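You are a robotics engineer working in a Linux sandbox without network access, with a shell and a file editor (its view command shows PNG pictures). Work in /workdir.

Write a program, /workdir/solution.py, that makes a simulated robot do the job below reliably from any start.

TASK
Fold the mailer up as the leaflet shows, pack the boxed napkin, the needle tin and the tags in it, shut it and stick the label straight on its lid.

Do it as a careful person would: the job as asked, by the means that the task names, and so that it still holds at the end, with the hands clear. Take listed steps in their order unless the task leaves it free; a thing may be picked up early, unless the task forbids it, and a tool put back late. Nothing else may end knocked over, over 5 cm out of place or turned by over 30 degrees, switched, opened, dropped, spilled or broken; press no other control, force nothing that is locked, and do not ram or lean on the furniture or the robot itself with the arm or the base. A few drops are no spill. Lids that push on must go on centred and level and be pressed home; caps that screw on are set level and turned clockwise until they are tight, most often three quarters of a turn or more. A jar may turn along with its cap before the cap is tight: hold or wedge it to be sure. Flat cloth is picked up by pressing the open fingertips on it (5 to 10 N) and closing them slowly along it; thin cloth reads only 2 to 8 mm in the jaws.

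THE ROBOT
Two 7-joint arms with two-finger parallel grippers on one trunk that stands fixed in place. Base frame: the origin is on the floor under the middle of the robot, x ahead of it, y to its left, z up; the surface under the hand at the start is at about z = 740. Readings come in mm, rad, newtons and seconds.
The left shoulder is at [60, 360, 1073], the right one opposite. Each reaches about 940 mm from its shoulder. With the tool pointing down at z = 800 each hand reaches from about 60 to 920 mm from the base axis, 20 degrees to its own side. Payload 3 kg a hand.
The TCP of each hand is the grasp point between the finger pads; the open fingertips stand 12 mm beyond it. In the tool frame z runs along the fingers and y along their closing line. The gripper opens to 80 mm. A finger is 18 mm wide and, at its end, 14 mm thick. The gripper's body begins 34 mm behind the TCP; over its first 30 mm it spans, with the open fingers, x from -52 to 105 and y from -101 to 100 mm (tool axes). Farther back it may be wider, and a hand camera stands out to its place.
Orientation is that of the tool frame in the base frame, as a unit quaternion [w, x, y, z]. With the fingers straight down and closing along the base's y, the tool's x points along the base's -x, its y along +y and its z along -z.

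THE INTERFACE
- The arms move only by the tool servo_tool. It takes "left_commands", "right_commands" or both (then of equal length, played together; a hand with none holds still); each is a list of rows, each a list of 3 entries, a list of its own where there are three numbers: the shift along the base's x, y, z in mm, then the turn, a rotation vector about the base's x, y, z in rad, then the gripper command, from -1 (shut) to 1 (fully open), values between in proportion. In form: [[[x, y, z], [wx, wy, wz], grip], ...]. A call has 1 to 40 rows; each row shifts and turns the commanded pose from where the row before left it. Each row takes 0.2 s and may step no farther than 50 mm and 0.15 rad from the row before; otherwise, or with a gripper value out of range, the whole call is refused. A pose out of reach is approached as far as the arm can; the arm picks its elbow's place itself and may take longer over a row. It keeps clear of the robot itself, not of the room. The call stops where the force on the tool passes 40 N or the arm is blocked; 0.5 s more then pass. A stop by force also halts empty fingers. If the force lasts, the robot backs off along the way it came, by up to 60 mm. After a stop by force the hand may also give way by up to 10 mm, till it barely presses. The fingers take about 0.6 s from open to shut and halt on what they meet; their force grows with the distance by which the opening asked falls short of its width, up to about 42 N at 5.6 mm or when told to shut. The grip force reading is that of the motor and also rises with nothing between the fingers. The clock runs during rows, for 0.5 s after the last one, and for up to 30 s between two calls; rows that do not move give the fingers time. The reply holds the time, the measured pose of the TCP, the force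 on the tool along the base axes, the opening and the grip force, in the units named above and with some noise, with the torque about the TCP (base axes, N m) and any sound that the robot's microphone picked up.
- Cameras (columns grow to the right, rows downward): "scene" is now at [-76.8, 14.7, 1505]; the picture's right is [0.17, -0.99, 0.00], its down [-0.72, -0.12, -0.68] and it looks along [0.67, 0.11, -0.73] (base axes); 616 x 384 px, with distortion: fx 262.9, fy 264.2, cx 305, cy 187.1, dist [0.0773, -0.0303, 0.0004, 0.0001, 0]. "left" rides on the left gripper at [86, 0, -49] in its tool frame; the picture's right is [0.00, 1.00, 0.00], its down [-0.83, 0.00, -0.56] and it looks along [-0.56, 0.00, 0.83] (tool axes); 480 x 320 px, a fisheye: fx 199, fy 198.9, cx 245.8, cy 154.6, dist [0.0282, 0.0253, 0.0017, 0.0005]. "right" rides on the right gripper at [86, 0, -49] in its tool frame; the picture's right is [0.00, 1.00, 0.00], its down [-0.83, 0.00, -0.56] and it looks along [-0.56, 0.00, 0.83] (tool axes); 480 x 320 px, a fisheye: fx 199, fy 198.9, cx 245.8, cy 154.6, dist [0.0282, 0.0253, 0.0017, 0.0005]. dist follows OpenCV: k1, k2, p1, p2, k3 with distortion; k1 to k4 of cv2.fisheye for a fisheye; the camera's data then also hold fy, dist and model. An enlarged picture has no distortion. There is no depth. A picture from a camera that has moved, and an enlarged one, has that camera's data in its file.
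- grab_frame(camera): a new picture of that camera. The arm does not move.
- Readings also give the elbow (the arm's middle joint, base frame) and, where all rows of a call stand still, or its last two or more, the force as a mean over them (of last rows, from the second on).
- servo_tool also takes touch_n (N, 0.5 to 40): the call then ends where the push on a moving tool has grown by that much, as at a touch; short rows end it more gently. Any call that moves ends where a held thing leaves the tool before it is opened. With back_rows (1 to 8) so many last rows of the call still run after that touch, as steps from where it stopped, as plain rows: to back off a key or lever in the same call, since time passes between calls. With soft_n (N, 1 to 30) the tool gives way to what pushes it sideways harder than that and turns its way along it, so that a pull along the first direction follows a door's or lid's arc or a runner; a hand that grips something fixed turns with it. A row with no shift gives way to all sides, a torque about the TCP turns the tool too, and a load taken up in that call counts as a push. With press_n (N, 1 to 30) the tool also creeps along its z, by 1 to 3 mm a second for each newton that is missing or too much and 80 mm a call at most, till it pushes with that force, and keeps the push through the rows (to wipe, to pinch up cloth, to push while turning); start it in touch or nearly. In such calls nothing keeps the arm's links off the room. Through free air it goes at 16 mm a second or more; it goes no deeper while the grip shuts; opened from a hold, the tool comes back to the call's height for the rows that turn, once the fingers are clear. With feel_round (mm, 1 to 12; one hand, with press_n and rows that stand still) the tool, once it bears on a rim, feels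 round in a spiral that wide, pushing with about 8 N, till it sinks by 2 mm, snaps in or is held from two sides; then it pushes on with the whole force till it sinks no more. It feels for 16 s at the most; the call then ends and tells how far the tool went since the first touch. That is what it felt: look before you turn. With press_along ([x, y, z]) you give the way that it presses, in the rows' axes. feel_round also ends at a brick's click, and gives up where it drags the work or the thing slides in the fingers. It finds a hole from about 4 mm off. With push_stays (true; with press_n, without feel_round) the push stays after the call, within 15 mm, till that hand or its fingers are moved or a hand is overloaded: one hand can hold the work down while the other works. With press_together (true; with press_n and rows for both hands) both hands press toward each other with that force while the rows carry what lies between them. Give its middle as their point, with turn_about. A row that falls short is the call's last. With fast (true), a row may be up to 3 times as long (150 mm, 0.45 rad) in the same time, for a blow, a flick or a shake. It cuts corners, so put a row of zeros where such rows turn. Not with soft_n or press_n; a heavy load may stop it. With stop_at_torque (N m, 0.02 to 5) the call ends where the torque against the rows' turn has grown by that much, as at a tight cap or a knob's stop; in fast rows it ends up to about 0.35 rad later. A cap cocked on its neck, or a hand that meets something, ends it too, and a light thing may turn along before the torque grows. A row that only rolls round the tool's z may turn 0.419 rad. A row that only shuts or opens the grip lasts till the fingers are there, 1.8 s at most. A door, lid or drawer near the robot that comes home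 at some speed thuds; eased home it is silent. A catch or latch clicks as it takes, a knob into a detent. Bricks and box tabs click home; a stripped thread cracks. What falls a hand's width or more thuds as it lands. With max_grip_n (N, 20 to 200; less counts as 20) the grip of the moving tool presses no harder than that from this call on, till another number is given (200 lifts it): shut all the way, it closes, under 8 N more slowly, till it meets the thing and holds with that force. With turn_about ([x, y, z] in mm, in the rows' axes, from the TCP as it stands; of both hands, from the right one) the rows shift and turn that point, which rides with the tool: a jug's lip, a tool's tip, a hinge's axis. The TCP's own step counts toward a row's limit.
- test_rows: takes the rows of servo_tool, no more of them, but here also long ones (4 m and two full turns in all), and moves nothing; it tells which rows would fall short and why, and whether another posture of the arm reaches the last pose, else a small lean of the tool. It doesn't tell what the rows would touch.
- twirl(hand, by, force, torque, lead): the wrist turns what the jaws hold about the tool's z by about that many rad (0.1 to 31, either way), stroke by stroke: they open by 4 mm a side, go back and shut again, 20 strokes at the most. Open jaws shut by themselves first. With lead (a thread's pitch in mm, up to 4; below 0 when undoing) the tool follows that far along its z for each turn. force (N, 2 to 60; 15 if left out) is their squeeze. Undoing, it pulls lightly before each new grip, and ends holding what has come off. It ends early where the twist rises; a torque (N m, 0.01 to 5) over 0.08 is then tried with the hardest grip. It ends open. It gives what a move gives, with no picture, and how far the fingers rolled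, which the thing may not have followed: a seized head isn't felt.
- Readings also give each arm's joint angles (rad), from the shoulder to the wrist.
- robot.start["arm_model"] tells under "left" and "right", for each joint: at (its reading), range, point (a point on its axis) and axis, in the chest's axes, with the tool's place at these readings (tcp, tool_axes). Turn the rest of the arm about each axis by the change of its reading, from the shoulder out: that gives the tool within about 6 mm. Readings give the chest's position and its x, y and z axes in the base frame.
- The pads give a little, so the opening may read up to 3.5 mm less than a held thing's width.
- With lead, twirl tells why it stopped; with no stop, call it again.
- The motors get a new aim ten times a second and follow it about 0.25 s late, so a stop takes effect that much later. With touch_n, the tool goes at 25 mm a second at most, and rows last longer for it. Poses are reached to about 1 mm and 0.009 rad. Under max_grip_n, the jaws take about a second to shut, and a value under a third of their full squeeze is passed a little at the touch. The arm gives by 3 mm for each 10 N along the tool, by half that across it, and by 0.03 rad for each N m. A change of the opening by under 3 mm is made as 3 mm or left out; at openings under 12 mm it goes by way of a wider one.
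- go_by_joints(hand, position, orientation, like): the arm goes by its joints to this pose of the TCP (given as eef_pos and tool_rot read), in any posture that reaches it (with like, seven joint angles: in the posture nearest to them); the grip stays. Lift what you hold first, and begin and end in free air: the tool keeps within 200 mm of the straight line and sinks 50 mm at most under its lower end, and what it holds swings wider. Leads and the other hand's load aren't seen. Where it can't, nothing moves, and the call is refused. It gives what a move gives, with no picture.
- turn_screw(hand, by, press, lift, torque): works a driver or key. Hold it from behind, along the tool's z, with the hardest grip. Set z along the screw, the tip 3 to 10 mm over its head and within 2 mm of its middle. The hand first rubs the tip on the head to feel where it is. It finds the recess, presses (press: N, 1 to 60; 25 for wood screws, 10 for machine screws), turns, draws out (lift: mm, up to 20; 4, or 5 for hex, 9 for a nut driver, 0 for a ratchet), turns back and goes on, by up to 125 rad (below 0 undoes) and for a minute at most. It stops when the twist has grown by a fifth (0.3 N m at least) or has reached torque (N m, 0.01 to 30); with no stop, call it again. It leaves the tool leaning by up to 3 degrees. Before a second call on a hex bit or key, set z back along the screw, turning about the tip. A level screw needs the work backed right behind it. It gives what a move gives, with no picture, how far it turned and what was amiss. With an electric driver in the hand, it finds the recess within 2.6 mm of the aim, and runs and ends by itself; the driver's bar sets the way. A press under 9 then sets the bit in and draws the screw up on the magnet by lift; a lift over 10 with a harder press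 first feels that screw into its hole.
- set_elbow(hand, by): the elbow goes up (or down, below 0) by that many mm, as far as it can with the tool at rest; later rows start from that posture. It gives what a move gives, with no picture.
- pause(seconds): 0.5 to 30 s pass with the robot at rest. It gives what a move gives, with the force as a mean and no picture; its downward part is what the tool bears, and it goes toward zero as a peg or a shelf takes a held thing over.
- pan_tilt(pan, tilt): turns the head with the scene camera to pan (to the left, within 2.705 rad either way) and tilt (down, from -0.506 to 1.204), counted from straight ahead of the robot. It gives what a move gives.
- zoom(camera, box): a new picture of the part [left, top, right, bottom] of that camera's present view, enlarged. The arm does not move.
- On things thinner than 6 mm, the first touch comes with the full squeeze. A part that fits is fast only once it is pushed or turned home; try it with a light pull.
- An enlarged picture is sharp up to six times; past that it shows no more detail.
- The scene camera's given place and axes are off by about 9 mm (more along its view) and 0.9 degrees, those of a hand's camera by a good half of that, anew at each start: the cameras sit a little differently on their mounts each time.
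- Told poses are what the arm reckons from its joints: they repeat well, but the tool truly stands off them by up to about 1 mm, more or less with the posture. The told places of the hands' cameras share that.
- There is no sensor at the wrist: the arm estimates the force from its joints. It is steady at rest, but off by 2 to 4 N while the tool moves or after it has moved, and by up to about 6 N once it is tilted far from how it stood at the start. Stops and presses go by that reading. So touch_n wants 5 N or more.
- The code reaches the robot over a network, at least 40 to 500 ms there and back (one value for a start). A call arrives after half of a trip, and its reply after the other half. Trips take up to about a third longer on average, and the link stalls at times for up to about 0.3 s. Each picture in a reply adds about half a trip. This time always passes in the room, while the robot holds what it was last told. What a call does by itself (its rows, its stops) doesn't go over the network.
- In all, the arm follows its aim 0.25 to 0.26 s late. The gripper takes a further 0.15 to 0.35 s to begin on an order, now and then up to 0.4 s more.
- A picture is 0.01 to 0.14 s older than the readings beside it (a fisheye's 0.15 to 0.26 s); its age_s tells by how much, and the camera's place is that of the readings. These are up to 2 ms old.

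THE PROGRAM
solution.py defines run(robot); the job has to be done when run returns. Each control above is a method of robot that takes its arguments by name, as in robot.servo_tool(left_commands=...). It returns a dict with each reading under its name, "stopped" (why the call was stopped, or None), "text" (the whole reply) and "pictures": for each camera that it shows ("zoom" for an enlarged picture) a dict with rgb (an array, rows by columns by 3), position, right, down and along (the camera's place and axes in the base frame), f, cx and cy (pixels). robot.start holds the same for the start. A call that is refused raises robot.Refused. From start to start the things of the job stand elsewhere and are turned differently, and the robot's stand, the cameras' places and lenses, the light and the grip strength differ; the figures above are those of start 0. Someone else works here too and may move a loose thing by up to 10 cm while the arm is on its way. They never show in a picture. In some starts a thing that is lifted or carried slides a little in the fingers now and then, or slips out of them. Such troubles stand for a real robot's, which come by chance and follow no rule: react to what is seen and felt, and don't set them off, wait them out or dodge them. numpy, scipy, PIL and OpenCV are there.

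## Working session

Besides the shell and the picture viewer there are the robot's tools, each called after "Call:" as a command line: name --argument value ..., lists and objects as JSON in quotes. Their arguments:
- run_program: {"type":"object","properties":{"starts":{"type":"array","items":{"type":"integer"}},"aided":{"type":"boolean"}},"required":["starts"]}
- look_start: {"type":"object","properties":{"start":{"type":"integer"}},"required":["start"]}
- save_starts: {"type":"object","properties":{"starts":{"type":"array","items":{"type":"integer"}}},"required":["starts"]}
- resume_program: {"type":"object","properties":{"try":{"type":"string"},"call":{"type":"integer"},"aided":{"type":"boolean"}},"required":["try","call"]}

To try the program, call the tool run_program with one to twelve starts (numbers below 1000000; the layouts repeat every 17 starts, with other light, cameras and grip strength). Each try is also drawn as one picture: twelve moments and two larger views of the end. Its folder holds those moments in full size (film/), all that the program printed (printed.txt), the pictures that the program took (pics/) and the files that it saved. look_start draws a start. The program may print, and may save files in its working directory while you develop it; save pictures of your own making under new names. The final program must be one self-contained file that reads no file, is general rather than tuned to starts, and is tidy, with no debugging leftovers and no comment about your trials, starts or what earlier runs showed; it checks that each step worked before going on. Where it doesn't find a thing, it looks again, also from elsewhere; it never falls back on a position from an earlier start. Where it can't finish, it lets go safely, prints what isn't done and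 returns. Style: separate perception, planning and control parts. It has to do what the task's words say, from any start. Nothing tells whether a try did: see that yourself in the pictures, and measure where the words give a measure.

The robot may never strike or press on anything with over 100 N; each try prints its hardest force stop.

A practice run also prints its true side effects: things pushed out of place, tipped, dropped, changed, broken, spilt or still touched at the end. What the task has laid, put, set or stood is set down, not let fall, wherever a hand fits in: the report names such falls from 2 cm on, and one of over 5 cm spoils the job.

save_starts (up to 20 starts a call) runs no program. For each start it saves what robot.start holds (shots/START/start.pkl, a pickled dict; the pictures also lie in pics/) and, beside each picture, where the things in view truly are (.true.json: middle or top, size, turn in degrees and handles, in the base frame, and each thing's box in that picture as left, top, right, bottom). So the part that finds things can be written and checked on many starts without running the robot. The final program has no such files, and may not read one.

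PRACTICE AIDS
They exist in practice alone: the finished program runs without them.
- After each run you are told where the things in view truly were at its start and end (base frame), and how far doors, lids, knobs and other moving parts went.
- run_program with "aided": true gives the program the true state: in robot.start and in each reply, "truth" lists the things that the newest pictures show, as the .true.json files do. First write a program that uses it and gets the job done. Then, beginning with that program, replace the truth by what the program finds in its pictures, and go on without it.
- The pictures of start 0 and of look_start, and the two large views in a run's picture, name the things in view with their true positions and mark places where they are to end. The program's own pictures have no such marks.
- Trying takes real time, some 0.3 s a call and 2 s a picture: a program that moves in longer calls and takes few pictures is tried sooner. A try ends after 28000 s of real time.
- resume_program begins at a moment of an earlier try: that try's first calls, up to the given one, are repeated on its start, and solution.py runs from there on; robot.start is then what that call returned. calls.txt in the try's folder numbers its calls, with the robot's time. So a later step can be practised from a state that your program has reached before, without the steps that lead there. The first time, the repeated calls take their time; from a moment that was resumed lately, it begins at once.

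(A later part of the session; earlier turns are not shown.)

```bash
cd /workdir && cat src/p5_planner.py src/p6_control.py
```

```text
# =============================================================================
# Planning: where to work, and how to take things
# =============================================================================

class Planner:
    """Weighs poses by the arms' reach and by the room that the hands and the card have."""

    def __init__(self, arms, room, things):
        self.arms, self.room, self.things = arms, room, things

    def crowding(self, points, margin, blocks=None):
        """0 for a set of points that has the margin all round, and 1 where it touches."""
        gap = self.room.clearance(points).min(-1)
        for block in self.things.values() if blocks is None else blocks:
            gap = np.minimum(gap, block.distance(points).min(-1))
        return (np.maximum(margin - gap, 0) / margin) ** 2

    def hand_cost(self, hand, pose, frames, margin=20.0, blocks=None):
        """What speaks against a pose, in each row of frames."""
        points = to_base_all(frames, np.vstack([pose.position, pose.position + pose.axes.T, hand_points(pose)]))
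        axes = np.swapaxes(points[:, 1:4] - points[:, :1], 1, 2)
        return self.arms[hand].strain(points[:, 0], axes) + self.crowding(points[:, 4:], margin, blocks)

    def card_cost(self, frames, folds):
        """What speaks against the mailer lying in each row of frames."""
        rim = Mailer(folds).rim()
        middle = to_base_all(frames, [rim.mean(0)])[:, 0, 0]
        return self.crowding(to_base_all(frames, rim[::4]), 15.0) + (np.maximum(self.room.edge + 75 - middle, 0) / 25) ** 2

    def task_cost(self, task, frames, folds):
        cost = self.card_cost(frames, folds)
        cost += (np.maximum(self.room.edge + 22 - to_base_all(frames, task.borne)[..., 0].min(1), 0) / 20) ** 2
        return cost + sum(self.hand_cost(hand, pose, frames) for hand, pose in task.poses)

    def placement(self, task, folds, now):
        """Where the mailer is to lie for the task: now, if that is about as good as any place."""
        def cost(frames):
            off = np.column_stack([frames[:, :2] - task.nominal[:2], wrap(frames[:, 2] - task.nominal.yaw)])
            way = sum(self.card_cost(np.array([now.toward(Frame(*frame), share) for frame in frames]), folds)
                      for share in (0.4, 0.7))
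            return ((off / (70, 70, 14)) ** 2).sum(1) + 6 * self.task_cost(task, frames, folds) + way

        frames = task.nominal + grid(np.arange(-75, 126, 25), np.arange(-100, 126, 25), np.arange(-24, 25, 8))
        frames = frames[cost(frames).argmin()] + grid((-16, -8, 0, 8, 16), (-16, -8, 0, 8, 16), (-5, -2.5, 0, 2.5, 5))
        costs = cost(frames)
        return now if cost(np.array([now]))[0] < costs.min() + 0.7 else Frame(*frames[costs.argmin()])

    def cage(self, now, goal):
        """A pose for each hand, in opposite notches of the flat blank, that can take it to the goal."""
        way = np.array([now.toward(goal, share) for share in np.linspace(0, 1, 5)])
        options = []
        for diagonal in (-1, 1):
            chosen, total = {}, 0.0
            for hand, side in SIDES.items():
                away = unit(now.to_local(self.arms[hand].shoulder)[:2])
                poses = [(in_corner(side, side * diagonal, tool(spin, *(lean * away))), lean)
                         for spin in (0, 90, 180, 270) for lean in (0, 12, 24)]
                costs = [self.hand_cost(hand, pose, way).max() + lean / 25 + 0.1 * self._twist(hand, pose, way)
                         for pose, lean in poses]
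                chosen[hand], total = poses[np.argmin(costs)][0], total + min(costs)
            options.append((total, diagonal, chosen))
        return min(options)[2]

    def _twist(self, hand, pose, way):
        """How far the wrist is rolled from the middle of its range on a way; a jump over its stop counts heavily."""
        arm = self.arms[hand]
        rolls = np.array([arm.posture(Frame(*frame).place(pose))[6] for frame in way])
        return np.abs(rolls - arm.limits[6].mean()).max() + 100 * (np.ptp(rolls) > np.pi)

    def carrier(self, now, goal, handles):
        """The one of the handles (hand, pose) by which the mailer can best be slid to the goal."""
        way = np.array([now.toward(goal, share) for share in np.linspace(0, 1, 4)])
        return min(handles, key=lambda handle: self.hand_cost(*handle, way).max() + 0.05 * self._twist(*handle, way))

    def posture(self, hand, poses):
        """Joint angles for the first pose from which all can be reached in a row, and the least room on that way."""
        arm, best = self.arms[hand], (None, -1.0)
        for elbow, twist, roll in itertools.product((0, -0.7, 0.7), (0, -1.6, 1.6), (-2.3, -0.8, 0.7)):
            way = [arm.posture(poses[0]) * (1, 1, 0, 1, 0, 1, 0) + (-elbow, 0, elbow, 0, twist, 0, roll)]
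            for pose in poses:
                if way[-1] is not None:
                    way.append(arm.solve(pose, way[-1]))
            if way[-1] is not None:
                joints = np.concatenate([arm.forward(angles)[1][3:] for angles in way[1:]])
                room = min(*map(arm.room, way[1:]), (self.room.clearance(joints).min() - 70) / 150)
                best = max(best, (way[1], room), key=lambda option: option[1])
        return best

    def label_grip(self):
        """The slant at which the right hand can best take the label."""
        label = self.things["label"].frame

        def merit(grip):
            poses = [label.place(pose) for pose in grip.taking()]
            crowding = self.crowding(hand_points(poses[1])[None], 30.0, [])[0]
            return min(self.posture("right", poses)[1], 0.4) - crowding - abs(grip.slant) / 300 - 0.1 * (grip.slant > 15)

        return max((LabelGrip(slant, slant / 4.5) for slant in (0, -15, 15, -30, 30, -45, 45, -55)), key=merit)


class Picker:
    """Plans how the right hand gets an item into the box."""

    def __init__(self, planner, name, box):
        self.planner, self.box, self.item = planner, box, planner.things[name]
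        self.blocks = [block for other, block in planner.things.items() if other not in (name, "board")] + [open_box(box)]
        self.grips = grips(self.item, (0, -10, 10, -20, 20))

    def _hand_cost(self, pose, frames):
        return 4 * self.planner.hand_cost("right", pose, frames, 14.0, self.blocks)

    def _grip_costs(self, frames):
        return np.array([self._hand_cost(grip.around(), frames) + abs(grip.offset) / 200 + 0.2 * (grip.span > self.item.width)
                         for grip in self.grips])

    def _way_costs(self, ways):
        """What speaks against sliding the item through each series of frames, and taking it up at its end."""
        rim = rim_samples(self.item._replace(frame=BASE).corners()[[0, 2, 6, 4], :2], 10.0)[0]
        swept = to_base_all(ways.reshape(-1, 3), np.column_stack([rim, np.ones(len(rim))])).reshape(len(ways), -1, 3)
        blocks = [block for block in self.blocks if block.bottom < self.item.top] + [self.planner.things["board"]] * (self.item.bottom < 1)
        board = self.planner.things["board"]
        tipped = (board.distance(to_base_all(ways[:, -1], [(0, 0, 0)]))[:, 0] > -5.9) & (board.distance(swept[:, -len(rim):]).min(1) < 0)
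        return (self._grip_costs(ways[:, -1]).min(0) + 0.3 * tipped + np.linalg.norm(ways[:, -1, :2] - self.item.frame[:2], axis=1) / 400
                + 4 * self.planner.crowding(swept, 6.0, blocks) + 5 * (ways[:, -1, 0] < self.planner.room.edge + 60))

    @staticmethod
    def _ways(start, shifts):
        return np.array([[start.moved(*(share * shift[:2])) for share in (0.1, 0.4, 0.7, 1)] for shift in shifts])

    def grip(self):
        """The best upright grip where the item lies, and what speaks against it."""
        costs = self._grip_costs([self.item.frame])[:, 0]
        return self.grips[costs.argmin()], costs.min()

    def _pushes(self):
        for heading, distance in itertools.product((0, 90, 180, 270), (25, 50, 70, 85, 110)):
            way = self._ways(self.item.frame, [rz(heading) @ (distance, 0, 0)])
            cost = self._way_costs(way)[0]
            for spin, along, across in itertools.product((0, 180), (0, -15), (0, -12, 12, -24, 24)):
                poses = pushing(self.item, heading, distance, spin, along, across)
                yield Shift(cost + max(self._hand_cost(pose, [self.item.frame])[0] for pose in poses)
                            + (abs(along) + abs(across)) / 100, *poses, False, Frame(*way[0, -1]))

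    def _drags(self):
        """A leaning hand reaches farther, and one that is set askew keeps clear of more; the item turns to fit it."""
        frame = self.item.frame
        shifts = [rz(heading) @ (distance, 0, 0) for heading in range(0, 360, 15) for distance in (40, 70, 100, 135, 170, 210)]
        for offset, skew in itertools.product((-48, 48), (-20, 0, 20)) if self.item.length > 80 else [(0, 0)]:
            start = frame.moved(offset, 0, skew).moved(-offset, 0)
            ways = self._ways(start, shifts)
            way_costs = self._way_costs(ways) + abs(skew) / 60 + 0.3
            for grip in grips(self.item, [offset], (0, -15, 15, -30, 30, -40, 40)):
                pose = grip.around(30 if skew else 20)
                floor = 5.0 * (hand_points(pose)[FINGER_POINTS:, 2].min() < self.item.top)
                moving = self._hand_cost(grip.around(0), ways.reshape(-1, 3)).reshape(len(ways), -1).max(1)
                costs = way_costs + abs(grip.lean) / 100 + floor + np.maximum(self._hand_cost(pose, [start]), moving)
                goal = Frame(*ways[costs.argmin(), -1])
                yield Shift(costs.min(), frame.local(start.place(pose)), frame.local(goal.place(pose)), True, goal)

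    def shift(self):
        """The push or drag that best frees the item."""
        return min(itertools.chain(self._pushes(), self._drags()), key=lambda shift: shift.cost)

    def turned(self, grip):
        """Is it easier on the wrist to turn the item round on its way into the box?"""
        arm = self.planner.arms["right"]
        roll = arm.posture(self.item.frame.place(grip.around()))[6]
        poses = [self.box.place(grip.in_box(0, turned)) for turned in (False, True)]
        return bool(np.argmin([abs(arm.posture(pose)[6] - roll) + 5 * arm.strain(*pose[:2]) for pose in poses]))


# =============================================================================
# Control: moving the hands
# =============================================================================


class Motion:
    """Moves the hands through poses given in a work frame."""

    def __init__(self, robot):
        self.robot, self.state, self.frame = robot, robot.start, BASE
        self.arms = {hand: Arm(robot.start, hand) for hand in HANDS}
        self.aims = {hand: self.measured(hand).opened(min(80.0, self.width(hand))) for hand in HANDS}
        self.clicks = 0

    def call(self, control, **arguments):
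        try:
            reply = getattr(self.robot, control)(**arguments)
        except self.robot.Refused as refusal:
            raise Trouble(f"{control} was refused: {refusal}") from None
        if "left_eef_pos" in reply:
            self.state = reply
        self.clicks += len(re.findall(r"heard:.*click", reply["text"]))
        return reply

    def measured(self, hand):
        w, x, y, z = self.state[hand + "_tool_rot"]
        return Pose(np.array(self.state[hand + "_eef_pos"], float), Rotation.from_quat([x, y, z, w]).as_matrix())

    def width(self, hand):
        return self.state[hand + "_grip_width"]

    def joints(self, hand):
        return np.array(self.state[hand + "_joint angles"])

    def force(self, hand):
        return np.array(self.state[hand + "_ft_force"]) @ self.frame.axes

    def aim(self, hand):
        return self.frame.local(self.aims[hand])

    def lag(self, hand):
        """How far the hand is pushed off its aim."""
        return (self.measured(hand).position - self.aims[hand].position) @ self.frame.axes

    def where(self, hand, part=TIP):
        pose = self.frame.local(self.measured(hand))
        return pose.position + pose.axes @ part

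    def pause(self, seconds):
        self.call("pause", seconds=seconds)

    def _restart(self, hands=HANDS):
        """After a stop, the rows go on from where the hands are."""
        for hand in hands:
            self.aims[hand] = self.measured(hand).opened(self.aims[hand].width)

    def _rows(self, goals, step, turn_step):
        """A pose for each row and hand, with the hands passing their goals in step."""
        rows = {hand: [self.aims[hand]] for hand in goals}
        for index in range(max(map(len, goals.values()))):
            legs = {}
            for hand, poses in goals.items():
                start, end = rows[hand][-1], poses[min(index, len(poses) - 1)]
                legs[hand] = (start, end.position - start.position,
                              Rotation.from_matrix(end.axes @ start.axes.T).as_rotvec(),
                              0.0 if end.width is None else end.width - start.width)
            count = 1 + int(max(max(np.linalg.norm(shift) / step, np.linalg.norm(twist) / turn_step)
                                for _, shift, twist, _ in legs.values()) - 1e-6)
            for hand, (start, shift, twist, opening) in legs.items():
                rows[hand] += [Pose(start.position + share * shift, turn(np.degrees(twist), share) @ start.axes,
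                                    start.width + share * opening) for share in np.arange(1, count + 1) / count]
        return {hand: poses[1:] for hand, poses in rows.items()}

    def _play(self, rows, **options):
        commands = {}
        for hand, poses in rows.items():
            commands[hand + "_commands"] = [
                [(end.position - start.position).tolist(),
                 Rotation.from_matrix(end.axes @ start.axes.T).as_rotvec().tolist(),
                 float(np.clip(end.width / 40 - 1, -1, 1))] for start, end in zip([self.aims[hand]] + poses, poses)]
        reply = self.call("servo_tool", **commands, **options)
        self.aims.update({hand: poses[-1] for hand, poses in rows.items()})
        if reply["stopped"]:
            self._restart()
        return reply

    def go(self, moves, step=40.0, turn_step=0.14, slack=16.0):
        """Move each hand through its pose or poses, at up to step mm a row. A brief jolt is passed slowly."""
        rows = self._rows({hand: [self.frame.place(pose) for pose in (poses if isinstance(poses, list) else [poses])]
                           for hand, poses in moves.items()}, step, turn_step)
        done, retries = 0, 2
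        while done < min(map(len, rows.values())):
            before = dict(self.aims)
            reply = self._play({hand: poses[done:done + 40] for hand, poses in rows.items()})
            if "out of reach" in reply["text"]:
                self._restart(moves)
                raise Trouble("a pose was out of reach")
            if not reply["stopped"]:
                done += 40
                continue
            row = re.search(r"stopped in row (\d+)", reply["text"])
            done += max(0, int(row[1]) - 2) if row else 0
            before.update({hand: poses[done] for hand, poses in rows.items()})
            for hand in rows:
                self.aims[hand] = self.aims[hand].opened(before[hand].width)
            if not (retries and row) or "blocked" in reply["stopped"] or not self._creep(before, moves):
                raise Trouble(f"a move was stopped: {reply['stopped']}")
            retries -= 1
        if any(np.linalg.norm(self.lag(hand)) > slack for hand in moves):
            raise Trouble("a hand was held back")

    def _creep(self, poses, moving):
        """After a stop, ease the hands back to their poses, a holding hand first."""
        for hand in sorted(HANDS, key=lambda hand: hand in moving):
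            if np.linalg.norm(poses[hand].position - self.aims[hand].position) < 25:
                if self._play({hand: self._rows({hand: [poses[hand]]}, 1.2, 0.14)[hand][:40]})["stopped"]:
                    return False
        return True

    def grip(self, hand, width):
        """Open or shut the fingers where they are, and wait for them."""
        self.go({hand: [self.aim(hand).opened(width)] * 4}, slack=np.inf)

    def rise(self, hands, height, step=25.0):
        """Lift the hands straight up until no part of them is lower than the height."""
        lifts = {hand: height - hand_points(self.aim(hand))[:, 2].min() for hand in hands}
        moves = {hand: [self.aim(hand).raised(min(lift, 15)), self.aim(hand).raised(lift)]
                 for hand, lift in lifts.items() if lift > 2}
        if moves:
            self.go(moves, step=step)

    def swing(self, hand, pose, posture=None, splits=2):
        """Go to a pose in free air by the joints, in parts if there is no direct way."""
        arm, goal = self.arms[hand], self.frame.place(pose)
        x, y, z, w = Rotation.from_matrix(goal.axes).as_quat()
        like = arm.posture(goal) if posture is None else posture
        try:
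            reply = self.call("go_by_joints", hand=hand, position=goal.position.tolist(), orientation=[w, x, y, z],
                              like=like.tolist())
        except Trouble:
            if not splits:
                raise
            middle = (like + self.joints(hand)) / 2
            halfway = Pose((self.aims[hand].position + goal.position) / 2, arm.forward(middle)[0].axes).raised(40)
            self.swing(hand, self.frame.local(halfway), middle, splits - 1)
            self.swing(hand, pose, like, splits - 1)
            return
        self.aims[hand] = goal.opened(self.aims[hand].width)
        if reply["stopped"]:
            self._restart()
            raise Trouble(f"a swing was stopped: {reply['stopped']}")
```

```bash
cd /workdir && sed -n 1,270p src/p7_job.py
```

```text
# =============================================================================
# Control: the job
# =============================================================================

TRAVEL_HEIGHT = 175.0
PARKED = {"left": touching((420, 560, 280), tool(-90)), "right": touching((440, -330, 280), tool(-90))}
NEARBY = grid(np.arange(-120, 121, 8), np.arange(-120, 121, 8), np.arange(-30, 31, 5))
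FOLD_SPREAD, FOUND, CLEAR = 7.0, 0.3, 0.48


class Eyes:
    """Takes the pictures."""

    def __init__(self, motion):
        self.motion = motion
        pictures = motion.robot.start["pictures"]
        self.cameras = {name: Camera(pictures[name]) for name in ("scene", *HANDS)}
        self.scene = View(self.cameras["scene"], pictures["scene"])

    def views(self, *names):
        self.motion.pause(0.5)
        views = [View(self.cameras[name], self.motion.call("grab_frame", camera=name)["pictures"][name]) for name in names]
        if "scene" in names:
            self.scene = views[names.index("scene")]
        return views

    def enlarged(self, point, radius):
        """A new picture of the scene round a point."""
        rows, columns = self.scene.shape
        half = radius * self.scene.scale(point) * np.array([1.3, 0.85])
        middle = self.scene.project(point)
        box = np.clip([middle - half, middle + half], 0, (columns, rows)).ravel()
        picture = self.motion.call("zoom", camera="scene", box=[int(v) for v in box])["pictures"]["zoom"]
        return View(self.cameras["scene"], picture, self.scene)


class Bench:
    """What is known of the table, and the ways of looking and moving that all the steps share."""

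    def __init__(self, robot):
        self.motion = Motion(robot)
        self.eyes = Eyes(self.motion)
        self.mailer, self.folds, self.seen_folds = None, {}, {}
        self.things, self.planner, self.fixed = {}, None, set()
        self.source = None

    # --- travelling ---

    def hover(self, poses, frame=None):
        """Bring hands over their poses and a hand with none out of the way."""
        motion = self.motion
        motion.frame = frame or self.mailer
        motion.rise(HANDS, TRAVEL_HEIGHT)
        over = {hand: pose.raised(max(0, TRAVEL_HEIGHT - hand_points(pose)[:, 2].min())) for hand, pose in poses.items()}
        apart = {hand: motion.frame.axes.T @ (0, -80 * side, 0) for hand, side in SIDES.items()}
        ends = {hand: motion.frame.local(BASE.place(pose)) for hand, pose in PARKED.items()}
        ends.update({hand: pose.shifted(*apart[hand] * (len(over) - 1)) for hand, pose in over.items()})
        if np.linalg.norm(motion.aim("left").position - motion.aim("right").position) < 330:
            motion.go({hand: motion.aim(hand).shifted(*apart[hand]) for hand in HANDS})
        for hand in sorted(HANDS, key=lambda hand: -np.linalg.norm(ends[hand].position - motion.aim(OTHER[hand]).position)):
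            if np.abs(ends[hand].position - motion.aim(hand).position).max() > 1 or not np.allclose(
                    ends[hand].axes, motion.aim(hand).axes, atol=0.01):
                motion.swing(hand, ends[hand])
        if over:
            motion.go(over)

    def approach(self, poses, gap):
        """Bring hands to a gap above their poses on the mailer, looking twice on the way."""
        for _ in range(3):
            self.hover(poses)
            if self.see(*poses) > 25:
                continue
            self.motion.go({hand: pose.raised(gap + 25) for hand, pose in poses.items()}, step=25)
            if self.see(*poses, known=300) < 12:
                self.motion.go({hand: pose.raised(gap) for hand, pose in poses.items()}, step=12)
                return
        raise Trouble("the mailer does not stay where it was seen")

    # --- looking ---

    def _overview(self):
        """A view of the table that shows the blank and the order board, and their places in it."""
        self.hover({}, BASE)
        for head in (None, (0.0, 0.85), (0.3, 0.75)):
            if head:
                self.motion.call("pan_tilt", pan=head[0], tilt=head[1])
            scene, = self.eyes.views("scene")
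            blank, board = find_blank(scene), find_board(scene)
            if blank and board:
                return scene, blank, board
        raise Trouble("the blank or the order board is not in sight")

    def survey(self):
        """Find the blank, calibrate the cameras on it and map the table."""
        scene, blank, board = self._overview()
        middle = blank.to_base((0, 50, 0))
        views = [self.eyes.enlarged(middle, 300)]
        stations = [("left", spin, middle[:2] + shift, height) for spin, shift, height in (
            (-170, (-20, 120), 250), (-90, (-90, 0), 200), (-10, (-40, -70), 230))]
        stations += [("right", spin, np.minimum(middle[:2] + shift, (600, 150)), height) for spin, shift, height in (
            (0, (-30, -180), 240), (-90, (-110, -110), 200))]
        stations.append(("right", -150, np.minimum(board.frame.origin[:2] + (0, 110), (640, 50)), 260))
        for hand, spin, place, height in stations:
            self.hover({hand: touching((*place, height), tool(spin), 80)}, BASE)
            views += self.eyes.views(hand)
        rough = fit_mailer(views[1:4], blank, {}, reaches=(60, 40, 25))
        seen = fit_mailer(views, rough.frame, {}, calibrate=self.eyes.cameras.values(), reaches=(55, 25, 14, 8, 5, 3, 3))
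        board = find_board(scene)
        if seen.support < 500 or seen.misfit > 0.05 or board is None:
            raise Trouble("the views of the blank do not agree")
        self.mailer = seen.frame
        self.planner = Planner(self.motion.arms, Room(scene, [scene, *views], seen.frame, board), self.things)
        label = Block(board.frame.moved(0, 50), LABEL_WIDTH, LABEL_LENGTH, FEEDER_TOP, FEEDER_TOP)
        self.things.update({"board": board, "label": label, "feeder": feeder_under(label)})
        close = [self.eyes.enlarged(board.frame.origin, 230), views[-1]]
        for name, size in ITEMS.items():
            anywhere = Block(board.frame.moved(0, -80), *size, BOARD_TOP, BOARD_TOP + ITEM_HEIGHT)
            self.things[name] = find_block(close, name, anywhere, span=150, turns=90)[0]

    def _loose(self):
        return {name: FOLD_SPREAD for name, angle in self.folds.items() if angle and name not in self.fixed}

    def see(self, *hands, known=0):
        """Look at the mailer, with more cameras and a wider search if need be. Gives how far off it was.

        Unless it has moved, its earlier place counts like so many known points of its outline.
        """
        views = self.eyes.views(*hands)
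        seen = fit_mailer(views, self.mailer, self.folds, self._loose())
        if not seen.trusted or seen.support < 200 and seen.frame.offset(self.mailer) > 12:
            views = views + [self.eyes.enlarged(self.mailer.to_base((0, 40, 30)), 330)]
            seen = fit_mailer(views, self.mailer, self.folds, self._loose())
        if not seen.trusted:
            seen = fit_mailer(views, search_mailer(views, self.folds, self.mailer + NEARBY), self.folds, self._loose())
        if not seen.trusted:
            raise Trouble("the mailer does not look as it should")
        offset = seen.frame.offset(self.mailer)
        self.mailer = self.motion.frame = seen.frame.toward(self.mailer, (offset < 12) * known / (known + seen.support))
        self.seen_folds = seen.folds
        return offset

    def look_out(self, point, spin=-90.0, height=250.0):
        """The right hand's view of a spot from above."""
        shoulder = self.motion.arms["right"].shoulder[:2]
        way = point[:2] - (rz(spin) @ (0, 60, 0))[:2] - shoulder
        place = shoulder + unit(way) * np.clip(np.linalg.norm(way), 380, 690)
        self.hover({"right": touching((place[0], max(place[1], -430), height), tool(spin), 80)}, BASE)
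        return self.eyes.views("right")

    def _spot(self, views, name, span):
        """Note where a thing shows outside the mailer: at its old place, or clearly better somewhere else."""
        ignored = panels(self.mailer, self.folds, 10)
        near = find_block(views, name, self.things[name], ignored=ignored)
        block = find_block(views, name, self.things[name], span, 90 if name in ITEMS else 45, ignored)[0]
        far = find_block(views, name, resting(block, self.things["board"]) if name in ITEMS else block, ignored=ignored)
        if far[1] > max(CLEAR, near[1] + 0.15) or near[1] > FOUND:
            self.things[name] = (far if far[1] > max(CLEAR, near[1] + 0.15) else near)[0]
            return True
        return False

    def search(self, name):
        """Look for a thing, from more than one side if need be, and with it for the items round it."""
        for spin, span in ((-90, 130), (-150, 130), (-30, 320)):
            views = self.look_out(self.things[name].frame.origin, spin)
            if self._spot(views, name, span):
                for other in ITEMS.keys() & self.things.keys() - {name}:
                    self._spot(views, other, 110)
                return True
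        return False

    def find_label(self):
        if not self.search("label"):
            raise Trouble("the label cannot be found")
        label = self.things["label"]
        self.things["feeder"] = feeder_under(label)
        self.things["board"] = self.things["board"]._replace(frame=label.frame.moved(0, -50))

    def still_there(self, name, refine=True):
        """Look at a thing with the right hand, and note its exact place if it has not moved."""
        block, score = find_block(self.eyes.views("right"), name, self.things[name])
        if score > FOUND and refine:
            self.things[name], self.motion.frame = block, block.frame
        return score > FOUND and block.frame.offset(self.things[name].frame, 20) < 9

    def likeliest(self, views, panel, angles):
        """The first of the panel's angles that fits the views best."""
        return max(angles, key=lambda angle: agreement(views, self.mailer, {**self.folds, panel: angle}))

    def confirm(self, stages):
        """Check that panels look more like the first of their stages, the folded one, than like the last."""
        self.motion.rise(HANDS, TRAVEL_HEIGHT)
        views = self.eyes.views(*HANDS)
        for panel, angles in stages.items():
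            if self.likeliest(views, panel, (angles[0], angles[-1])) != angles[0]:
                raise Trouble(f"the {panel} is not folded")

    def reassess(self, stages):
        """After a mishap, find the mailer again, and the stages that its panels are at."""
        self.hover({})
        views = [self.eyes.enlarged(self.mailer.to_base((0, 40, 30)), 330)]
        self.hover({"left": touching((-90, 30, 260), tool(-90))})
        views += self.eyes.views("left")
        for _ in range(2):
            self.mailer = search_mailer(views, self.folds, self.mailer + NEARBY)
            self.mailer = fit_mailer(views, self.mailer, self.folds).frame
            for panel, angles in stages.items():
                self.folds[panel] = self.likeliest(views, panel, angles)

    # --- touching and sliding ---

    def touch_table(self, poses):
        """Ease fingertips from above onto the table. Gives each hand's height at which they just clear it."""
        motion = self.motion
        motion.go({hand: pose.raised(3) for hand, pose in poses.items()}, step=4)
        motion.go({hand: pose.raised(-2.2) for hand, pose in poses.items()}, step=1.5)

        def heights():
            return {hand: (motion.frame.local(motion.measured(hand)).position - pose.position)[2] for hand, pose in poses.items()}

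        floors = {hand: np.clip(height, -0.8, 2.5) for hand, height in heights().items()}
        motion.go({hand: [pose.raised(floors[hand] + 1.5), pose.raised(floors[hand] + 1)] for hand, pose in poses.items()}, step=1.5)
        return {hand: 2 * floors[hand] + 1.7 - height for hand, height in heights().items()}

    def bear_down(self, hand, pose, against=(0, 0, 0), force=20.0):
        """Press from just above a pose, braced in a direction. The arm's give has to be offset toward its shoulder."""
        motion = self.motion
        shoulder = unit(motion.frame.to_local(motion.arms[hand].shoulder) * (1, 1, 0))
        down = np.array([0, 0, -1.0]) + 0.33 * shoulder + 0.28 * np.array(against)
        motion.go({hand: pose.raised(3)}, step=4)
        idle = motion.force(hand)[2]
        motion.go({hand: [pose, pose.shifted(*6 * down)]}, step=1.5)
        more = np.clip((force - (motion.force(hand)[2] - idle)) / 2.6, 0, 7)
        if more > 1:
            motion.go({hand: pose.shifted(*(6 + more) * down)}, step=1.5)

    def pinch(self, hand):
        self.motion.grip(hand, 0)
        if self.motion.width(hand) < 0.8:
            raise Trouble("the fingers missed the card")

    def let_go(self, hand, width=40.0):
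        self.motion.grip(hand, width)
        self.motion.go({hand: self.motion.aim(hand).drawn_back(45)}, step=20)

    def withdraw(self):
        """Let go of the card and lift the hands clear. A thing that is being carried stays in the hand."""
        motion = self.motion
        motion.go({hand: motion.aim(hand).shifted(*motion.lag(hand)) for hand in HANDS}, step=3, slack=np.inf)
        for hand in HANDS:
            if hand_points(motion.aim(hand))[:, 2].min() < 140 and not (hand == "right" and self.source):
                squeezing = motion.aim(hand).width < motion.width(hand) - 0.8
                self.let_go(hand, motion.width(hand) + 16 * squeezing)
        motion.rise(HANDS, TRAVEL_HEIGHT, step=12)

    def pick(self):
        """Note where the right hand has taken a thing."""
        self.source = self.motion.aims["right"], self.motion.joints("right")

    def put_back(self):
        """Set what the right hand carries down where it was taken."""
        motion, (pose, joints) = self.motion, self.source
        motion.frame, self.source = BASE, None
        motion.swing("right", BASE.local(pose).raised(150), joints)
        motion.go({"right": BASE.local(pose).raised(2)}, step=8)
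        self.let_go("right", motion.width("right") + 14)

    def slide(self, hands, goal, step=15.0):
        """Move the mailer with the hands that have it."""
```

```bash
cd /workdir && sed -n 270,540p src/p7_job.py
```

```text
        """Move the mailer with the hands that have it."""
        motion, start = self.motion, self.mailer
        motion.go({hand: [start.local(start.toward(goal, share).place(motion.aim(hand))) for share in np.linspace(0, 1, 8)[1:]]
                   for hand in hands}, step=step, turn_step=0.06)
        self.mailer = motion.frame = goal

    def take_hold(self, hand, pose):
        self.approach({hand: pose}, 45)
        self.motion.go({hand: pose}, step=15)
        self.pinch(hand)

    def bring(self, task):
        """Slide the mailer to where the task is best done."""
        goal = self.planner.placement(task, self.folds, self.mailer)
        if goal is self.mailer:
            return
        if handles(self.folds):
            hand, pose = self.planner.carrier(self.mailer, goal, handles(self.folds))
            self.take_hold(hand, pose)
            self.slide([hand], goal)
            self.let_go(hand, pose.width)
        else:
            poses = self.planner.cage(self.mailer, goal)
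            self.approach(poses, 10)
            heights = self.touch_table(poses)
            self.motion.go({hand: pose.raised(heights[hand] + 0.4) for hand, pose in poses.items()}, step=1)
            self.slide(HANDS, goal, step=8)
            self.motion.rise(HANDS, 20, step=8)
            self.see(*HANDS)
            if self.mailer.offset(goal) > 25:
                raise Trouble("the blank did not follow the hands")


class Folding:
    """Folds the blank into an open box."""

    WORK = Frame(500, 210, -90)

    def __init__(self, bench):
        self.bench, self.motion, self.folds = bench, bench.motion, bench.folds
        self.done = set()

    def _feel_edge(self, hand, flap):
        """Set the fingertips on the table and against a flat flap's edge. Gives their height and the flap as felt."""
        motion = self.motion
        height = self.bench.touch_table({hand: flap.at_edge(0, -8, 0)})[hand]
        motion.go({hand: flap.at_edge(0, -3.5, height)}, step=1.5)
        for push in (3, 5, 7, 9):
            motion.go({hand: flap.at_edge(0, push, height)}, step=1)
            lag = motion.lag(hand) @ flap.outward
            if lag > 2.5:
                break
        return height, flap.shifted(np.clip(push - lag - 0.3, -4, 6))

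    def _lift(self, crease):
        """Raise a flat flap by friction on its edge, in two strokes, and get the fingers behind it."""
        motion, hand = self.motion, crease.hand
        for push in (5.3, 6.5, 7.5):
            height, flap = self._feel_edge(hand, crease.flap)
            for top in (28, 50):
                motion.go({hand: flap.at_edge(0, push, height)}, step=1)
                motion.go({hand: flap.stroke(top, push, height)}, step=8)
                motion.go({hand: [flap.off_edge(angle) for angle in np.linspace(top, 6, 4)]}, step=15)
                if top < 50:
                    motion.go({hand: [flap.at_edge(0, -8, height), flap.at_edge(0, -3.5, height)]}, step=2)
            motion.go({hand: crease._replace(flap=flap).sweep()}, step=8)
            if self.bench.likeliest(self.bench.eyes.views(hand), crease.panel, (0, 75)):
                return
            motion.go({hand: [flap.off_edge(angle) for angle in (75, 55, 35, 15)] + [flap.at_edge(0, -9, 10)]}, step=12)
            self.bench.see(*HANDS)
        raise Trouble(f"the {crease.panel} would not lift")

    def _fold_over(self, crease):
        self._lift(crease)
        self.motion.go({crease.hand: crease.over()}, step=8)
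        self.folds[crease.panel] = crease.rest

    def _begin(self, crease, task):
        self.bench.bring(task)
        self.bench.approach(crease.ready(), 10)
        self.bench.bear_down(OTHER[crease.hand], crease.hold, crease.flap.outward)
        self._fold_over(crease)

    def _single(self, panel, task, seconds):
        crease = CREASES[panel]
        self._begin(crease, task)
        self.motion.pause(seconds)
        self.motion.go({crease.hand: crease.release()}, step=10)

    def left_inner_wall(self):
        self._single("left inner", crease_task(self.WORK, "left inner", "right inner"), 5)

    def right_inner_wall(self):
        self._single("right inner", crease_task(self.WORK, "left inner", "right inner"), 5)

    def wings(self):
        motion, right, left = self.motion, CREASES["right wing"], CREASES["left wing"]
        self._begin(right, crease_task(self.WORK, "right wing", "left wing"))
        motion.go({"right": right.pressed(5, 8)}, step=2)
        self.folds["right wing"] = 175
        motion.go({"left": [motion.aim("left").raised(15), left.flap.at_edge(0, -8, 60), left.flap.at_edge(0, -9, 12)]})
        self.bench.see("left", known=150)
        self._fold_over(left)
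        motion.pause(12)
        motion.go({"left": left.release(), "right": right.release()}, step=10)
        self.folds["right wing"] = right.rest

    def tuck_flap(self):
        self._single("tuck", crease_task(Frame(490, 210, -35), "tuck"), 8)

    def _take_wing(self):
        """The left hand pinches its wing. Gives the angles that the back wall and the lid are at."""
        motion, start = self.motion, (self.folds.get("back", 0), self.folds.get("lid", 0))
        motion.rise(["left"], 120)
        motion.swing("left", on_wing(*start, -72, 125))
        motion.go({"left": on_wing(*start, -72, 85, 50)})
        self.bench.see("left", known=150)
        motion.go({"left": on_wing(*start, -72, 32, 50)}, step=20)
        motion.go({"left": on_wing(*start, -74, 22, 50)}, step=1)
        self.bench.pinch("left")
        return start

    def front_and_back(self):
        """The right hand folds the front wall and pins it while the left one folds back wall and lid into a Z."""
        motion, front = self.motion, CREASES["front"]
        if self.folds.get("back", 0) < 30:
            self._begin(front, back_task())
            motion.go({"right": front.pressed(4, 6).shifted(y=-4)}, step=2)
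            self.folds["front"] = 154
            motion.go({"left": wing_path(self._take_wing(), (22, 0), (35, -45), (65, -72))}, step=4, turn_step=0.05)
            motion.go({"left": wing_path((65, -72), (34, -42))}, step=6)
            motion.go({"right": front.release()}, step=6)
            start = 34, -42
        else:
            self.bench.approach({"right": FRONT_STOP.pose(-14, 12, 30)}, 10)
            start = self._take_wing()
        motion.go({"right": [FRONT_STOP.pose(-14, 11, 30), FRONT_STOP.pose(-2.5, 11, 30)]}, step=3)
        motion.go({"left": wing_path(start, (95, -98), (130, -122), (162, -146))}, step=4, turn_step=0.05, slack=20)
        for further in (6, 11, 15, 19):
            if motion.force("left")[1] < 18:
                motion.go({"left": on_wing(162, -146).shifted(y=-further)}, step=1.5, slack=25)
        motion.pause(12)
        motion.go({"left": on_wing(162, -146)}, step=3, slack=25)
        motion.go({"left": wing_path((162, -146), (130, -122), (100, -92))}, step=6, turn_step=0.05)
        self.bench.let_go("left")
        motion.go({"right": FRONT_STOP.pose(-20, 12, 30)})
        self.folds.update({"front": 90, "back": 85, "lid": -88, "left wing": 90})
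        self.folds.update({f"{hand} {end} ear": -20 for hand in HANDS for end in ("front", "back")})

    def _ears(self, hand):
        """One hand folds both ears of its side while the other holds the far inner wall."""
        bench, motion, holder = self.bench, self.motion, OTHER[hand]
        goal = bench.planner.placement(ears_task(hand), self.folds, bench.mailer)
        bench.take_hold(holder, on_inner_wall(holder, width=50))
        bench.slide([holder], goal)
        motion.go({holder: [on_inner_wall(holder, lean) for lean in (6, 12)]}, step=3, turn_step=0.07)
        ears = Ear(hand, "back"), Ear(hand, "front")
        motion.swing(hand, ears[0].ready().raised(120))
        motion.go({hand: ears[0].ready().raised(100)})
        bench.see(hand)
        for ear in ears:
            if ear.panel in self.done and self.folds[ear.panel] > 0:
                continue
            motion.go({hand: ear.ready().raised(110)})
            motion.go({hand: ear.ready()}, step=20)
            motion.go({hand: ear.close_in()}, step=5)
            motion.go({hand: ear.quarter()}, turn_step=0.1)
            motion.go({hand: ear.over()}, step=4, slack=8)
            motion.pause(6)
            motion.go({hand: ear.release()}, step=10)
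            motion.rise([hand], 150)
            self.folds.update({ear.panel: 92, ear.wall: ear.wall_rest})
            self.done.add(ear.panel)
        motion.go({holder: on_inner_wall(holder)}, step=3, turn_step=0.07)
        bench.let_go(holder)

    def right_ears(self):
        self._ears("right")

    def left_ears(self):
        self._ears("left")

    def _draw_back_wall(self, hand, back, lid):
        """Draw the back wall upright by a wing, so that its ears lie under the wall tops."""
        motion = self.motion
        grip = on_wing(back, lid, SIDES[hand] * 73, 36, 50, spin=0)
        motion.go({hand: [grip.raised(75), grip]}, step=20)
        self.bench.pinch(hand)
        motion.go({hand: motion.aim(hand).shifted(y=-3 - 65 * cos(back), z=2)}, step=2)

    def _raise_wall(self, hand, side):
        """Crease the outer wall by its inner wall, and let it spring back half way."""
        motion = self.motion
        motion.go({hand: [side.lift(0, 0, 50).raised(110), side.lift(0, 0, 50)]}, step=20)
        self.bench.pinch(hand)
        motion.go({hand: side.raising()[:4]}, step=5, turn_step=0.07, slack=9)
        motion.go({hand: side.raising()[4:]}, step=5, turn_step=0.07)
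        self.folds.update({hand + " outer": 48, hand + " inner": 15})
        motion.pause(8)
        motion.go({hand: [side.lift(72, -15), side.lift(54, 0)]}, step=5, turn_step=0.06)
        motion.go({hand: [side.lift(54, 0, width) for width in (20, 40, 40, 40)] + [side.lift(54, 0, 40, 85)]}, step=15)

    def _roll_in(self, hand, side):
        """Bring the inner wall down over the ears, with a finger on either side of the double wall."""
        motion = self.motion
        if self.folds[hand + " inner"] < 40:
            motion.go({hand: side.behind()}, step=20)
            motion.go({hand: side.rolling()}, step=6)
            motion.go({hand: side.straddling()}, step=4)
        else:
            motion.go({hand: side.regaining()}, step=6)
        self.folds.update({hand + " outer": 51, hand + " top": 40, hand + " inner": 62})
        motion.go({hand: side.squeezing()})

    def _press_tab(self, hand, side, lean):
        """The inner finger pushes the tab over its slot and the palm presses it down. Tells whether it clicked."""
        motion, clicks = self.motion, self.motion.clicks
        motion.go({hand: [side.palm(70, 2), side.palm(70, lean)]}, step=1, turn_step=0.02)
        outward = side.side * np.clip(3.5 + side.side * motion.lag(hand)[0], 0, 3)
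        for height in (69, 65, 62, 59, 56, 53, 51):
            if motion.clicks > clicks and height < 59 or motion.force(hand)[2] > 28:
                break
            motion.go({hand: side.palm(height, lean).shifted(x=outward)}, step=1, slack=20)
        motion.go({hand: side.palm(70, -5)}, step=2)
        if motion.clicks > clicks:
            motion.go({hand: [side.palm(height, -7) for height in (66, 59, 59, 70)]}, step=1.5)
        return motion.clicks > clicks

    def _side(self, hand):
        """One hand locks its wall while the other holds the front wall, or the back one if its ear is in the way."""
        bench, motion, side, holder = self.bench, self.motion, Side(hand), OTHER[hand]
        bench.bring(side_task(hand))
        bench.approach({hand: side.lift(0, 0, 50).raised(60), holder: side.front_hold(80, 50).drawn_back(60)}, 0)
        motion.go({holder: side.front_hold(80, 50)}, step=20)
        motion.go({holder: [side.front_hold(*way) for way in ((83, 30), (86, 20), (88, 10), (91, 0))]}, step=2)
        bench.pinch(holder)
        motion.go({holder: side.front_hold().raised(-3)}, step=2)
        self.folds["front"] = 90
        if self.folds["back"] < 80:
            self._draw_back_wall(hand, bench.seen_folds["back"], bench.seen_folds["lid"])
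            motion.go({hand: motion.aim(hand).shifted(y=9)}, step=2)
            bench.let_go(hand)
            motion.rise([hand], 140)
            self.folds["back"] = 84
        if self.folds.get(hand + " outer", 0) < 25:
            self._raise_wall(hand, side)
        self._roll_in(hand, side)
        if not any(self._press_tab(hand, side, lean) for lean in (-9, -10)) and "back" not in bench.fixed:
            bench.let_go(holder)
            motion.go({holder: [motion.aim(holder).shifted(x=-40 * side.side, z=60),
                                touching((-135 * side.side, 60, 160), tool(), 50)]}, step=25)
            self._draw_back_wall(holder, 78, -88)
            any(self._press_tab(hand, side, lean) for lean in (-10, -13, -13))
        motion.go({hand: [side.palm(72, 0, 26)] * 3 + [side.palm(150, 0, 26).shifted(x=3 * side.side)]}, step=15)
        bench.let_go(holder)
        bench.confirm({hand + " outer": (89.5, 51)})
        locked = ["front", "back", *(f"{hand} {part}" for part in ("outer", "top", "inner", "front ear", "back ear"))]
        self.folds.update(dict.fromkeys(locked, 89.5))
        bench.fixed.update(locked)

    def left_side(self):
        self._side("left")

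    def right_side(self):
        self._side("right")
```

```bash
cd /workdir && cat src/p8_rest.py src/p9_run.py
```

```text
class Packing:
    """Stacks the items in the open box."""

    def __init__(self, bench):
        self.bench, self.motion = bench, bench.motion
        self.grip, self.pose, self.carried = None, None, set()

    def place_box(self):
        self.bench.find_label()
        self.bench.bring(box_task(self.bench.planner.label_grip()))

    def _descend(self, name, pose):
        """Bring the right hand down to a pose at an item, unless that has moved."""
        bench, motion = self.bench, self.motion
        bench.hover({"right": pose}, bench.things[name].frame)
        if bench.still_there(name):
            motion.go({"right": pose.raised(28)}, step=25)
            if bench.still_there(name, refine=False):
                motion.go({"right": [pose.raised(24), pose]}, step=8)
                return True
        return False

    def _shift(self, name, shift):
        bench, motion = self.bench, self.motion
        if not self._descend(name, shift.start):
            return
        if shift.gripped:
            item = resting(bench.things[name]._replace(frame=shift.goal), bench.things["board"])
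            sink = bench.things[name].bottom - item.bottom
            motion.grip("right", 0)
            motion.go({"right": [pose.opened(0).raised(4 + max(-sink, 0)) for pose in (shift.start, shift.end)]},
                      step=12)
            motion.go({"right": shift.end.opened(0).raised(1 - sink)}, step=3)
            motion.grip("right", motion.width("right") + 14)
        else:
            motion.go({"right": shift.end}, step=6)
            motion.go({"right": shift.end.shifted(*6 * unit(shift.start.position - shift.end.position))})
        bench.things[name] = bench.things[name]._replace(frame=shift.goal)

    def _holding(self):
        return abs(self.motion.width("right") - self.grip.span) < 6

    def _take(self, name):
        """Grip an item, after moving it to a better spot if need be."""
        bench = self.bench
        for _ in range(7):
            if not bench.search(name):
                raise Trouble(f"the {name} cannot be found")
            picker = Picker(bench.planner, name, bench.mailer)
            grip, cost = picker.grip()
            shift = picker.shift() if cost > 0.8 else None
            if shift and shift.cost < cost:
                self._shift(name, shift)
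            elif self._descend(name, grip.around()):
                self.motion.grip("right", 0)
                self.grip, self.pose = grip, grip.in_box(list(ITEMS).index(name), picker.turned(grip))
                if not self._holding():
                    raise Trouble(f"the fingers missed the {name}")
                bench.pick()
                self.carried.add(name)
                return
        raise Trouble(f"the {name} cannot be got at")

    def _centred(self, name):
        """The pose that sets a long item down in the middle of the box, by how it shows in the fingers."""
        bottom = self.motion.where("right")[2] - self.grip.DEPTH
        expected = Block(self.bench.mailer, *ITEMS[name], bottom, bottom + ITEM_HEIGHT)
        block, score = find_block(self.bench.eyes.views("right"), name, expected, span=25, turns=15)
        if score < FOUND or block.frame.offset(expected.frame, 60) < 6:
            return self.pose
        return block.frame.local(expected.frame.place(self.pose))

    def _set_in(self, name):
        bench, motion, long = self.bench, self.motion, self.grip.item.length > 80
        bench.approach({"right": self.pose}, 80 - hand_points(self.pose)[:, 2].min())
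        pose = self._centred(name) if long else self.pose
        motion.go({"right": [pose.raised(54), pose.raised(10)]}, step=10)
        motion.go({"right": pose}, step=3)
        if not self._holding():
            raise Trouble(f"the {name} has left the fingers")
        motion.grip("right", self.grip.span + (4.5 if long else 8))
        bench.source = None
        if long:
            motion.grip("right", self.grip.span - 12)

    def _in_box(self, name):
        """Does the item show at its place on the stack?"""
        bench = self.bench
        bench.hover({"right": touching((0, 0, TRAVEL_HEIGHT), self.pose.axes)})
        bottom = Mailer.CARD + list(ITEMS).index(name) * ITEM_HEIGHT
        expected = Block(bench.mailer, *ITEMS[name], bottom, bottom + ITEM_HEIGHT)
        return find_block(bench.eyes.views("right"), name, expected, span=18, turns=25)[1] > FOUND

    def _stow(self, name):
        """An item that was let go or lost on the way is packed if it shows in the box, or nowhere outside it."""
        bench = self.bench
        if bench.source and not self._holding():
            bench.source = None
        if bench.source or name not in self.carried or not self._in_box(name) and bench.search(name):
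            if not bench.source:
                self._take(name)
            try:
                self._set_in(name)
            finally:
                below = Frame(*self.motion.measured("right").position[:2], 0.0)
                bench.things[name] = bench.things[name]._replace(frame=below)
            if not self._in_box(name):
                raise Trouble(f"the {name} does not show in the box")
        del bench.things[name]

    def napkin(self):
        self._stow("boxed napkin")

    def needle_tin(self):
        self._stow("needle tin")

    def tags(self):
        self._stow("tags")


class Finishing:
    """Shuts the box and labels it."""

    def __init__(self, bench):
        self.bench, self.motion, self.grip = bench, bench.motion, None

    def lid(self):
        """Fold the lid over once, to tire its crease, and then steer the tuck flap in behind the front wall."""
        bench, motion = self.bench, self.motion
        bench.bring(box_task(bench.planner.label_grip()))
        bench.approach({"left": LID_LIFTING[0], "right": WALL_HOLD}, 10)
        bench.bear_down("right", WALL_HOLD)
        motion.go({"left": LID_LIFTING}, step=4)
        motion.go({"left": LID_FOLDING}, step=9)
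        motion.go({"left": LID_RETURN}, step=12)
        motion.go({"left": LID_TUCKING}, step=3)
        motion.go({"left": [on_lid(112), on_lid(72)]}, step=3)
        motion.go({"left": on_lid(63)}, step=1)
        motion.pause(3)
        motion.go({"left": on_lid(83)}, step=2)
        motion.rise(["left"], 110, step=10)
        bench.folds.update({"lid": 90, "left wing": 90, "right wing": 90})
        bench.hover({"left": touching((-190, 0, TRAVEL_HEIGHT), tool(-90))})
        if bench.likeliest(bench.eyes.views("left"), "lid", (90, 65, 40, 10, -88)) != 90:
            raise Trouble("the lid has not stayed shut")
        bench.folds["tuck"] = 90
        bench.fixed.update(("lid", "tuck", "left wing", "right wing"))
        bench.see("left")

    def _swing(self, poses):
        """Take the right hand to the first pose, in a posture from which it can reach them all."""
        posture, _ = self.bench.planner.posture("right", [self.motion.frame.place(pose) for pose in poses])
        if posture is None:
            raise Trouble("the arm cannot hold the label that way")
        self.motion.swing("right", poses[0], posture)

    def _take_label(self):
        bench, motion = self.bench, self.motion
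        bench.find_label()
        grip, label = bench.planner.label_grip(), bench.things["label"].frame
        bench.hover({"right": touching((0, 0, TRAVEL_HEIGHT), tool(-90 - label.yaw), 36)}, label)
        if not bench.still_there("label"):
            raise Trouble("the label has moved")
        motion.rise(["right"], 220)
        self._swing(grip.taking())
        motion.go({"right": grip.taking()[:2]}, step=20)
        motion.go({"right": grip.taking()[2]}, step=5)
        motion.go({"right": [grip.at_feeder(0, 6, width) for width in (30, 24, 18, 12, 6, 0, 0, 0, 0)]})
        motion.go({"right": grip.at_feeder(4, 25)}, step=3)
        bench.pick()
        motion.go({"right": [grip.at_feeder(10, 50), grip.at_feeder(10, 70)]}, step=5)
        motion.go({"right": grip.taking()[3]}, step=15)
        self.grip = grip

    def _line_up(self):
        """Hold the label over its place, and see with the left hand how it sits in the fingers."""
        bench, motion = self.bench, self.motion
        motion.frame = bench.mailer
        motion.rise(["right"], 160)
        self._swing(self.grip.laying())
        motion.go({"right": self.grip.held(20)}, step=15)
        motion.swing("left", LABEL_WATCH)
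        for _ in range(3):
            offset = bench.see(*HANDS)
            motion.go({"right": self.grip.held(20), "left": LABEL_WATCH}, step=10)
            if offset < 8:
                break
        middle, axes = self.grip.held_plane(20)
        view = bench.eyes.views("left")[0].onto(bench.mailer.to_base(middle), bench.mailer.axes @ axes)
        label, score = find_block([view], "label", Block(BASE, LABEL_WIDTH, LABEL_LENGTH, 0, 0), span=15, turns=25)
        if score < FOUND:
            bench.source = None
            raise Trouble("the label is not in the fingers")
        if abs(label.frame.yaw) > 1.5 or np.hypot(*label.frame[:2]) > 4:
            self.grip = self.grip.slipped(label.frame)

    def lay_label(self):
        bench, motion = self.bench, self.motion
        if not bench.source:
            self._take_label()
        self._line_up()
        grip = self.grip
        waiting = grip.pin(20).drawn_back(90)
        motion.swing("left", waiting)
        motion.go({"right": [grip.held(20), *grip.landing()]}, step=3)
        motion.go({"left": grip.pin(8)}, step=15)
        motion.go({"left": grip.pin(-4)}, step=1.5)
        motion.go({"right": [grip.loosed(width) for width in (6, 12, 12, 12)]})
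        bench.source = None
        motion.go({"right": grip.loosed(12, 33)}, step=2)
        motion.go({"left": [grip.pin(10), waiting]}, step=10)
        motion.go({"right": grip.loosed(12, 55).raised(90)}, step=10)

    def _see_label(self):
        """Where the label lies on the lid."""
        expected = Block(self.bench.mailer.moved(*LABEL_PLACE[:2]), LABEL_WIDTH, LABEL_LENGTH, LID_TOP - 2, LID_TOP - 2)
        label, score = find_block(self.bench.eyes.views("left"), "label", expected, span=30, turns=30)
        if score < FOUND:
            raise Trouble("the label does not show on the lid")
        return label.frame

    def press_label(self):
        bench, motion = self.bench, self.motion
        bench.approach({"left": touching(LABEL_PLACE + (0, 28, 0), tool(), 0.0)}, 35)
        motion.frame = self._see_label()
        motion.go({"left": dabs()[0]}, step=10)
        motion.go({"left": dabs()}, step=2)
        motion.rise(["left"], 130)
        if abs(self._see_label().yaw - bench.mailer.yaw) > 5:
            print("The label is not straight.")


class Step(NamedTuple):
    """A step of the job, and for each panel that it folds the stages from folded to not folded."""

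    name: str
    action: object
    stages: dict = {}


def steps(bench):
    folding, packing, finishing = Folding(bench), Packing(bench), Finishing(bench)

    def flaps(*panels):
        return {panel: (CREASES[panel].rest, 40, 0) for panel in panels}

    def ears(hand):
        return {f"{hand} {end} ear": (92, 35, -25) for end in ("front", "back")}

    def side(hand):
        return {hand + " outer": (89.5, 50, 0)}

    return [
        Step("find the things", bench.survey),
        Step("crease the left inner wall", folding.left_inner_wall, flaps("left inner")),
        Step("crease the right inner wall", folding.right_inner_wall, flaps("right inner")),
        Step("fold the lid's wings", folding.wings, flaps("right wing", "left wing")),
        Step("fold the tuck flap", folding.tuck_flap, flaps("tuck")),
        Step("raise the front and back walls", folding.front_and_back,
             {**flaps("front"), "back": (85, 60, 40, 20, 0), "lid": (-88, -65, -45, -20, 0)}),
        Step("fold the right ears in", folding.right_ears, ears("right")),
        Step("fold the left ears in", folding.left_ears, ears("left")),
        Step("lock the left wall", folding.left_side, side("left")),
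        Step("lock the right wall", folding.right_side, side("right")),
        Step("set the box ready", packing.place_box),
        Step("pack the boxed napkin", packing.napkin),
        Step("pack the needle tin", packing.needle_tin),
        Step("pack the tags", packing.tags),
        Step("shut the lid", finishing.lid, {"lid": (90, 65, 40, 10, -30, -88)}),
        Step("lay the label on the lid", finishing.lay_label),
        Step("press the label on", finishing.press_label)]


def perform(bench, step, attempts=4):
    """Do a step and check it. After a mishap, get clear, look again and repeat it. Tells whether it is done."""
    for attempt in range(attempts):
        try:
            if attempt:
                bench.withdraw()
            if attempt and step.stages:
                bench.reassess(step.stages)
            step.action()
            if step.stages:
                bench.confirm(step.stages)
            return True
        except Trouble as trouble:
            print(f"Trying to {step.name}: {trouble}.")
    return False


def leave(bench):
    """End with empty hands, clear of everything."""
    for _ in range(3):
        try:
            bench.withdraw()
            if bench.source:
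                bench.put_back()
            bench.hover({}, BASE)
            return
        except Trouble as trouble:
            print(f"Trying to get the hands clear: {trouble}.")


def run(robot):
    bench = Bench(robot)
    remaining = steps(bench)
    while remaining and perform(bench, remaining[0]):
        remaining.pop(0)
    leave(bench)
    print("Not done: " + "; ".join(step.name for step in remaining) + "." if remaining else "The job is done.")
```

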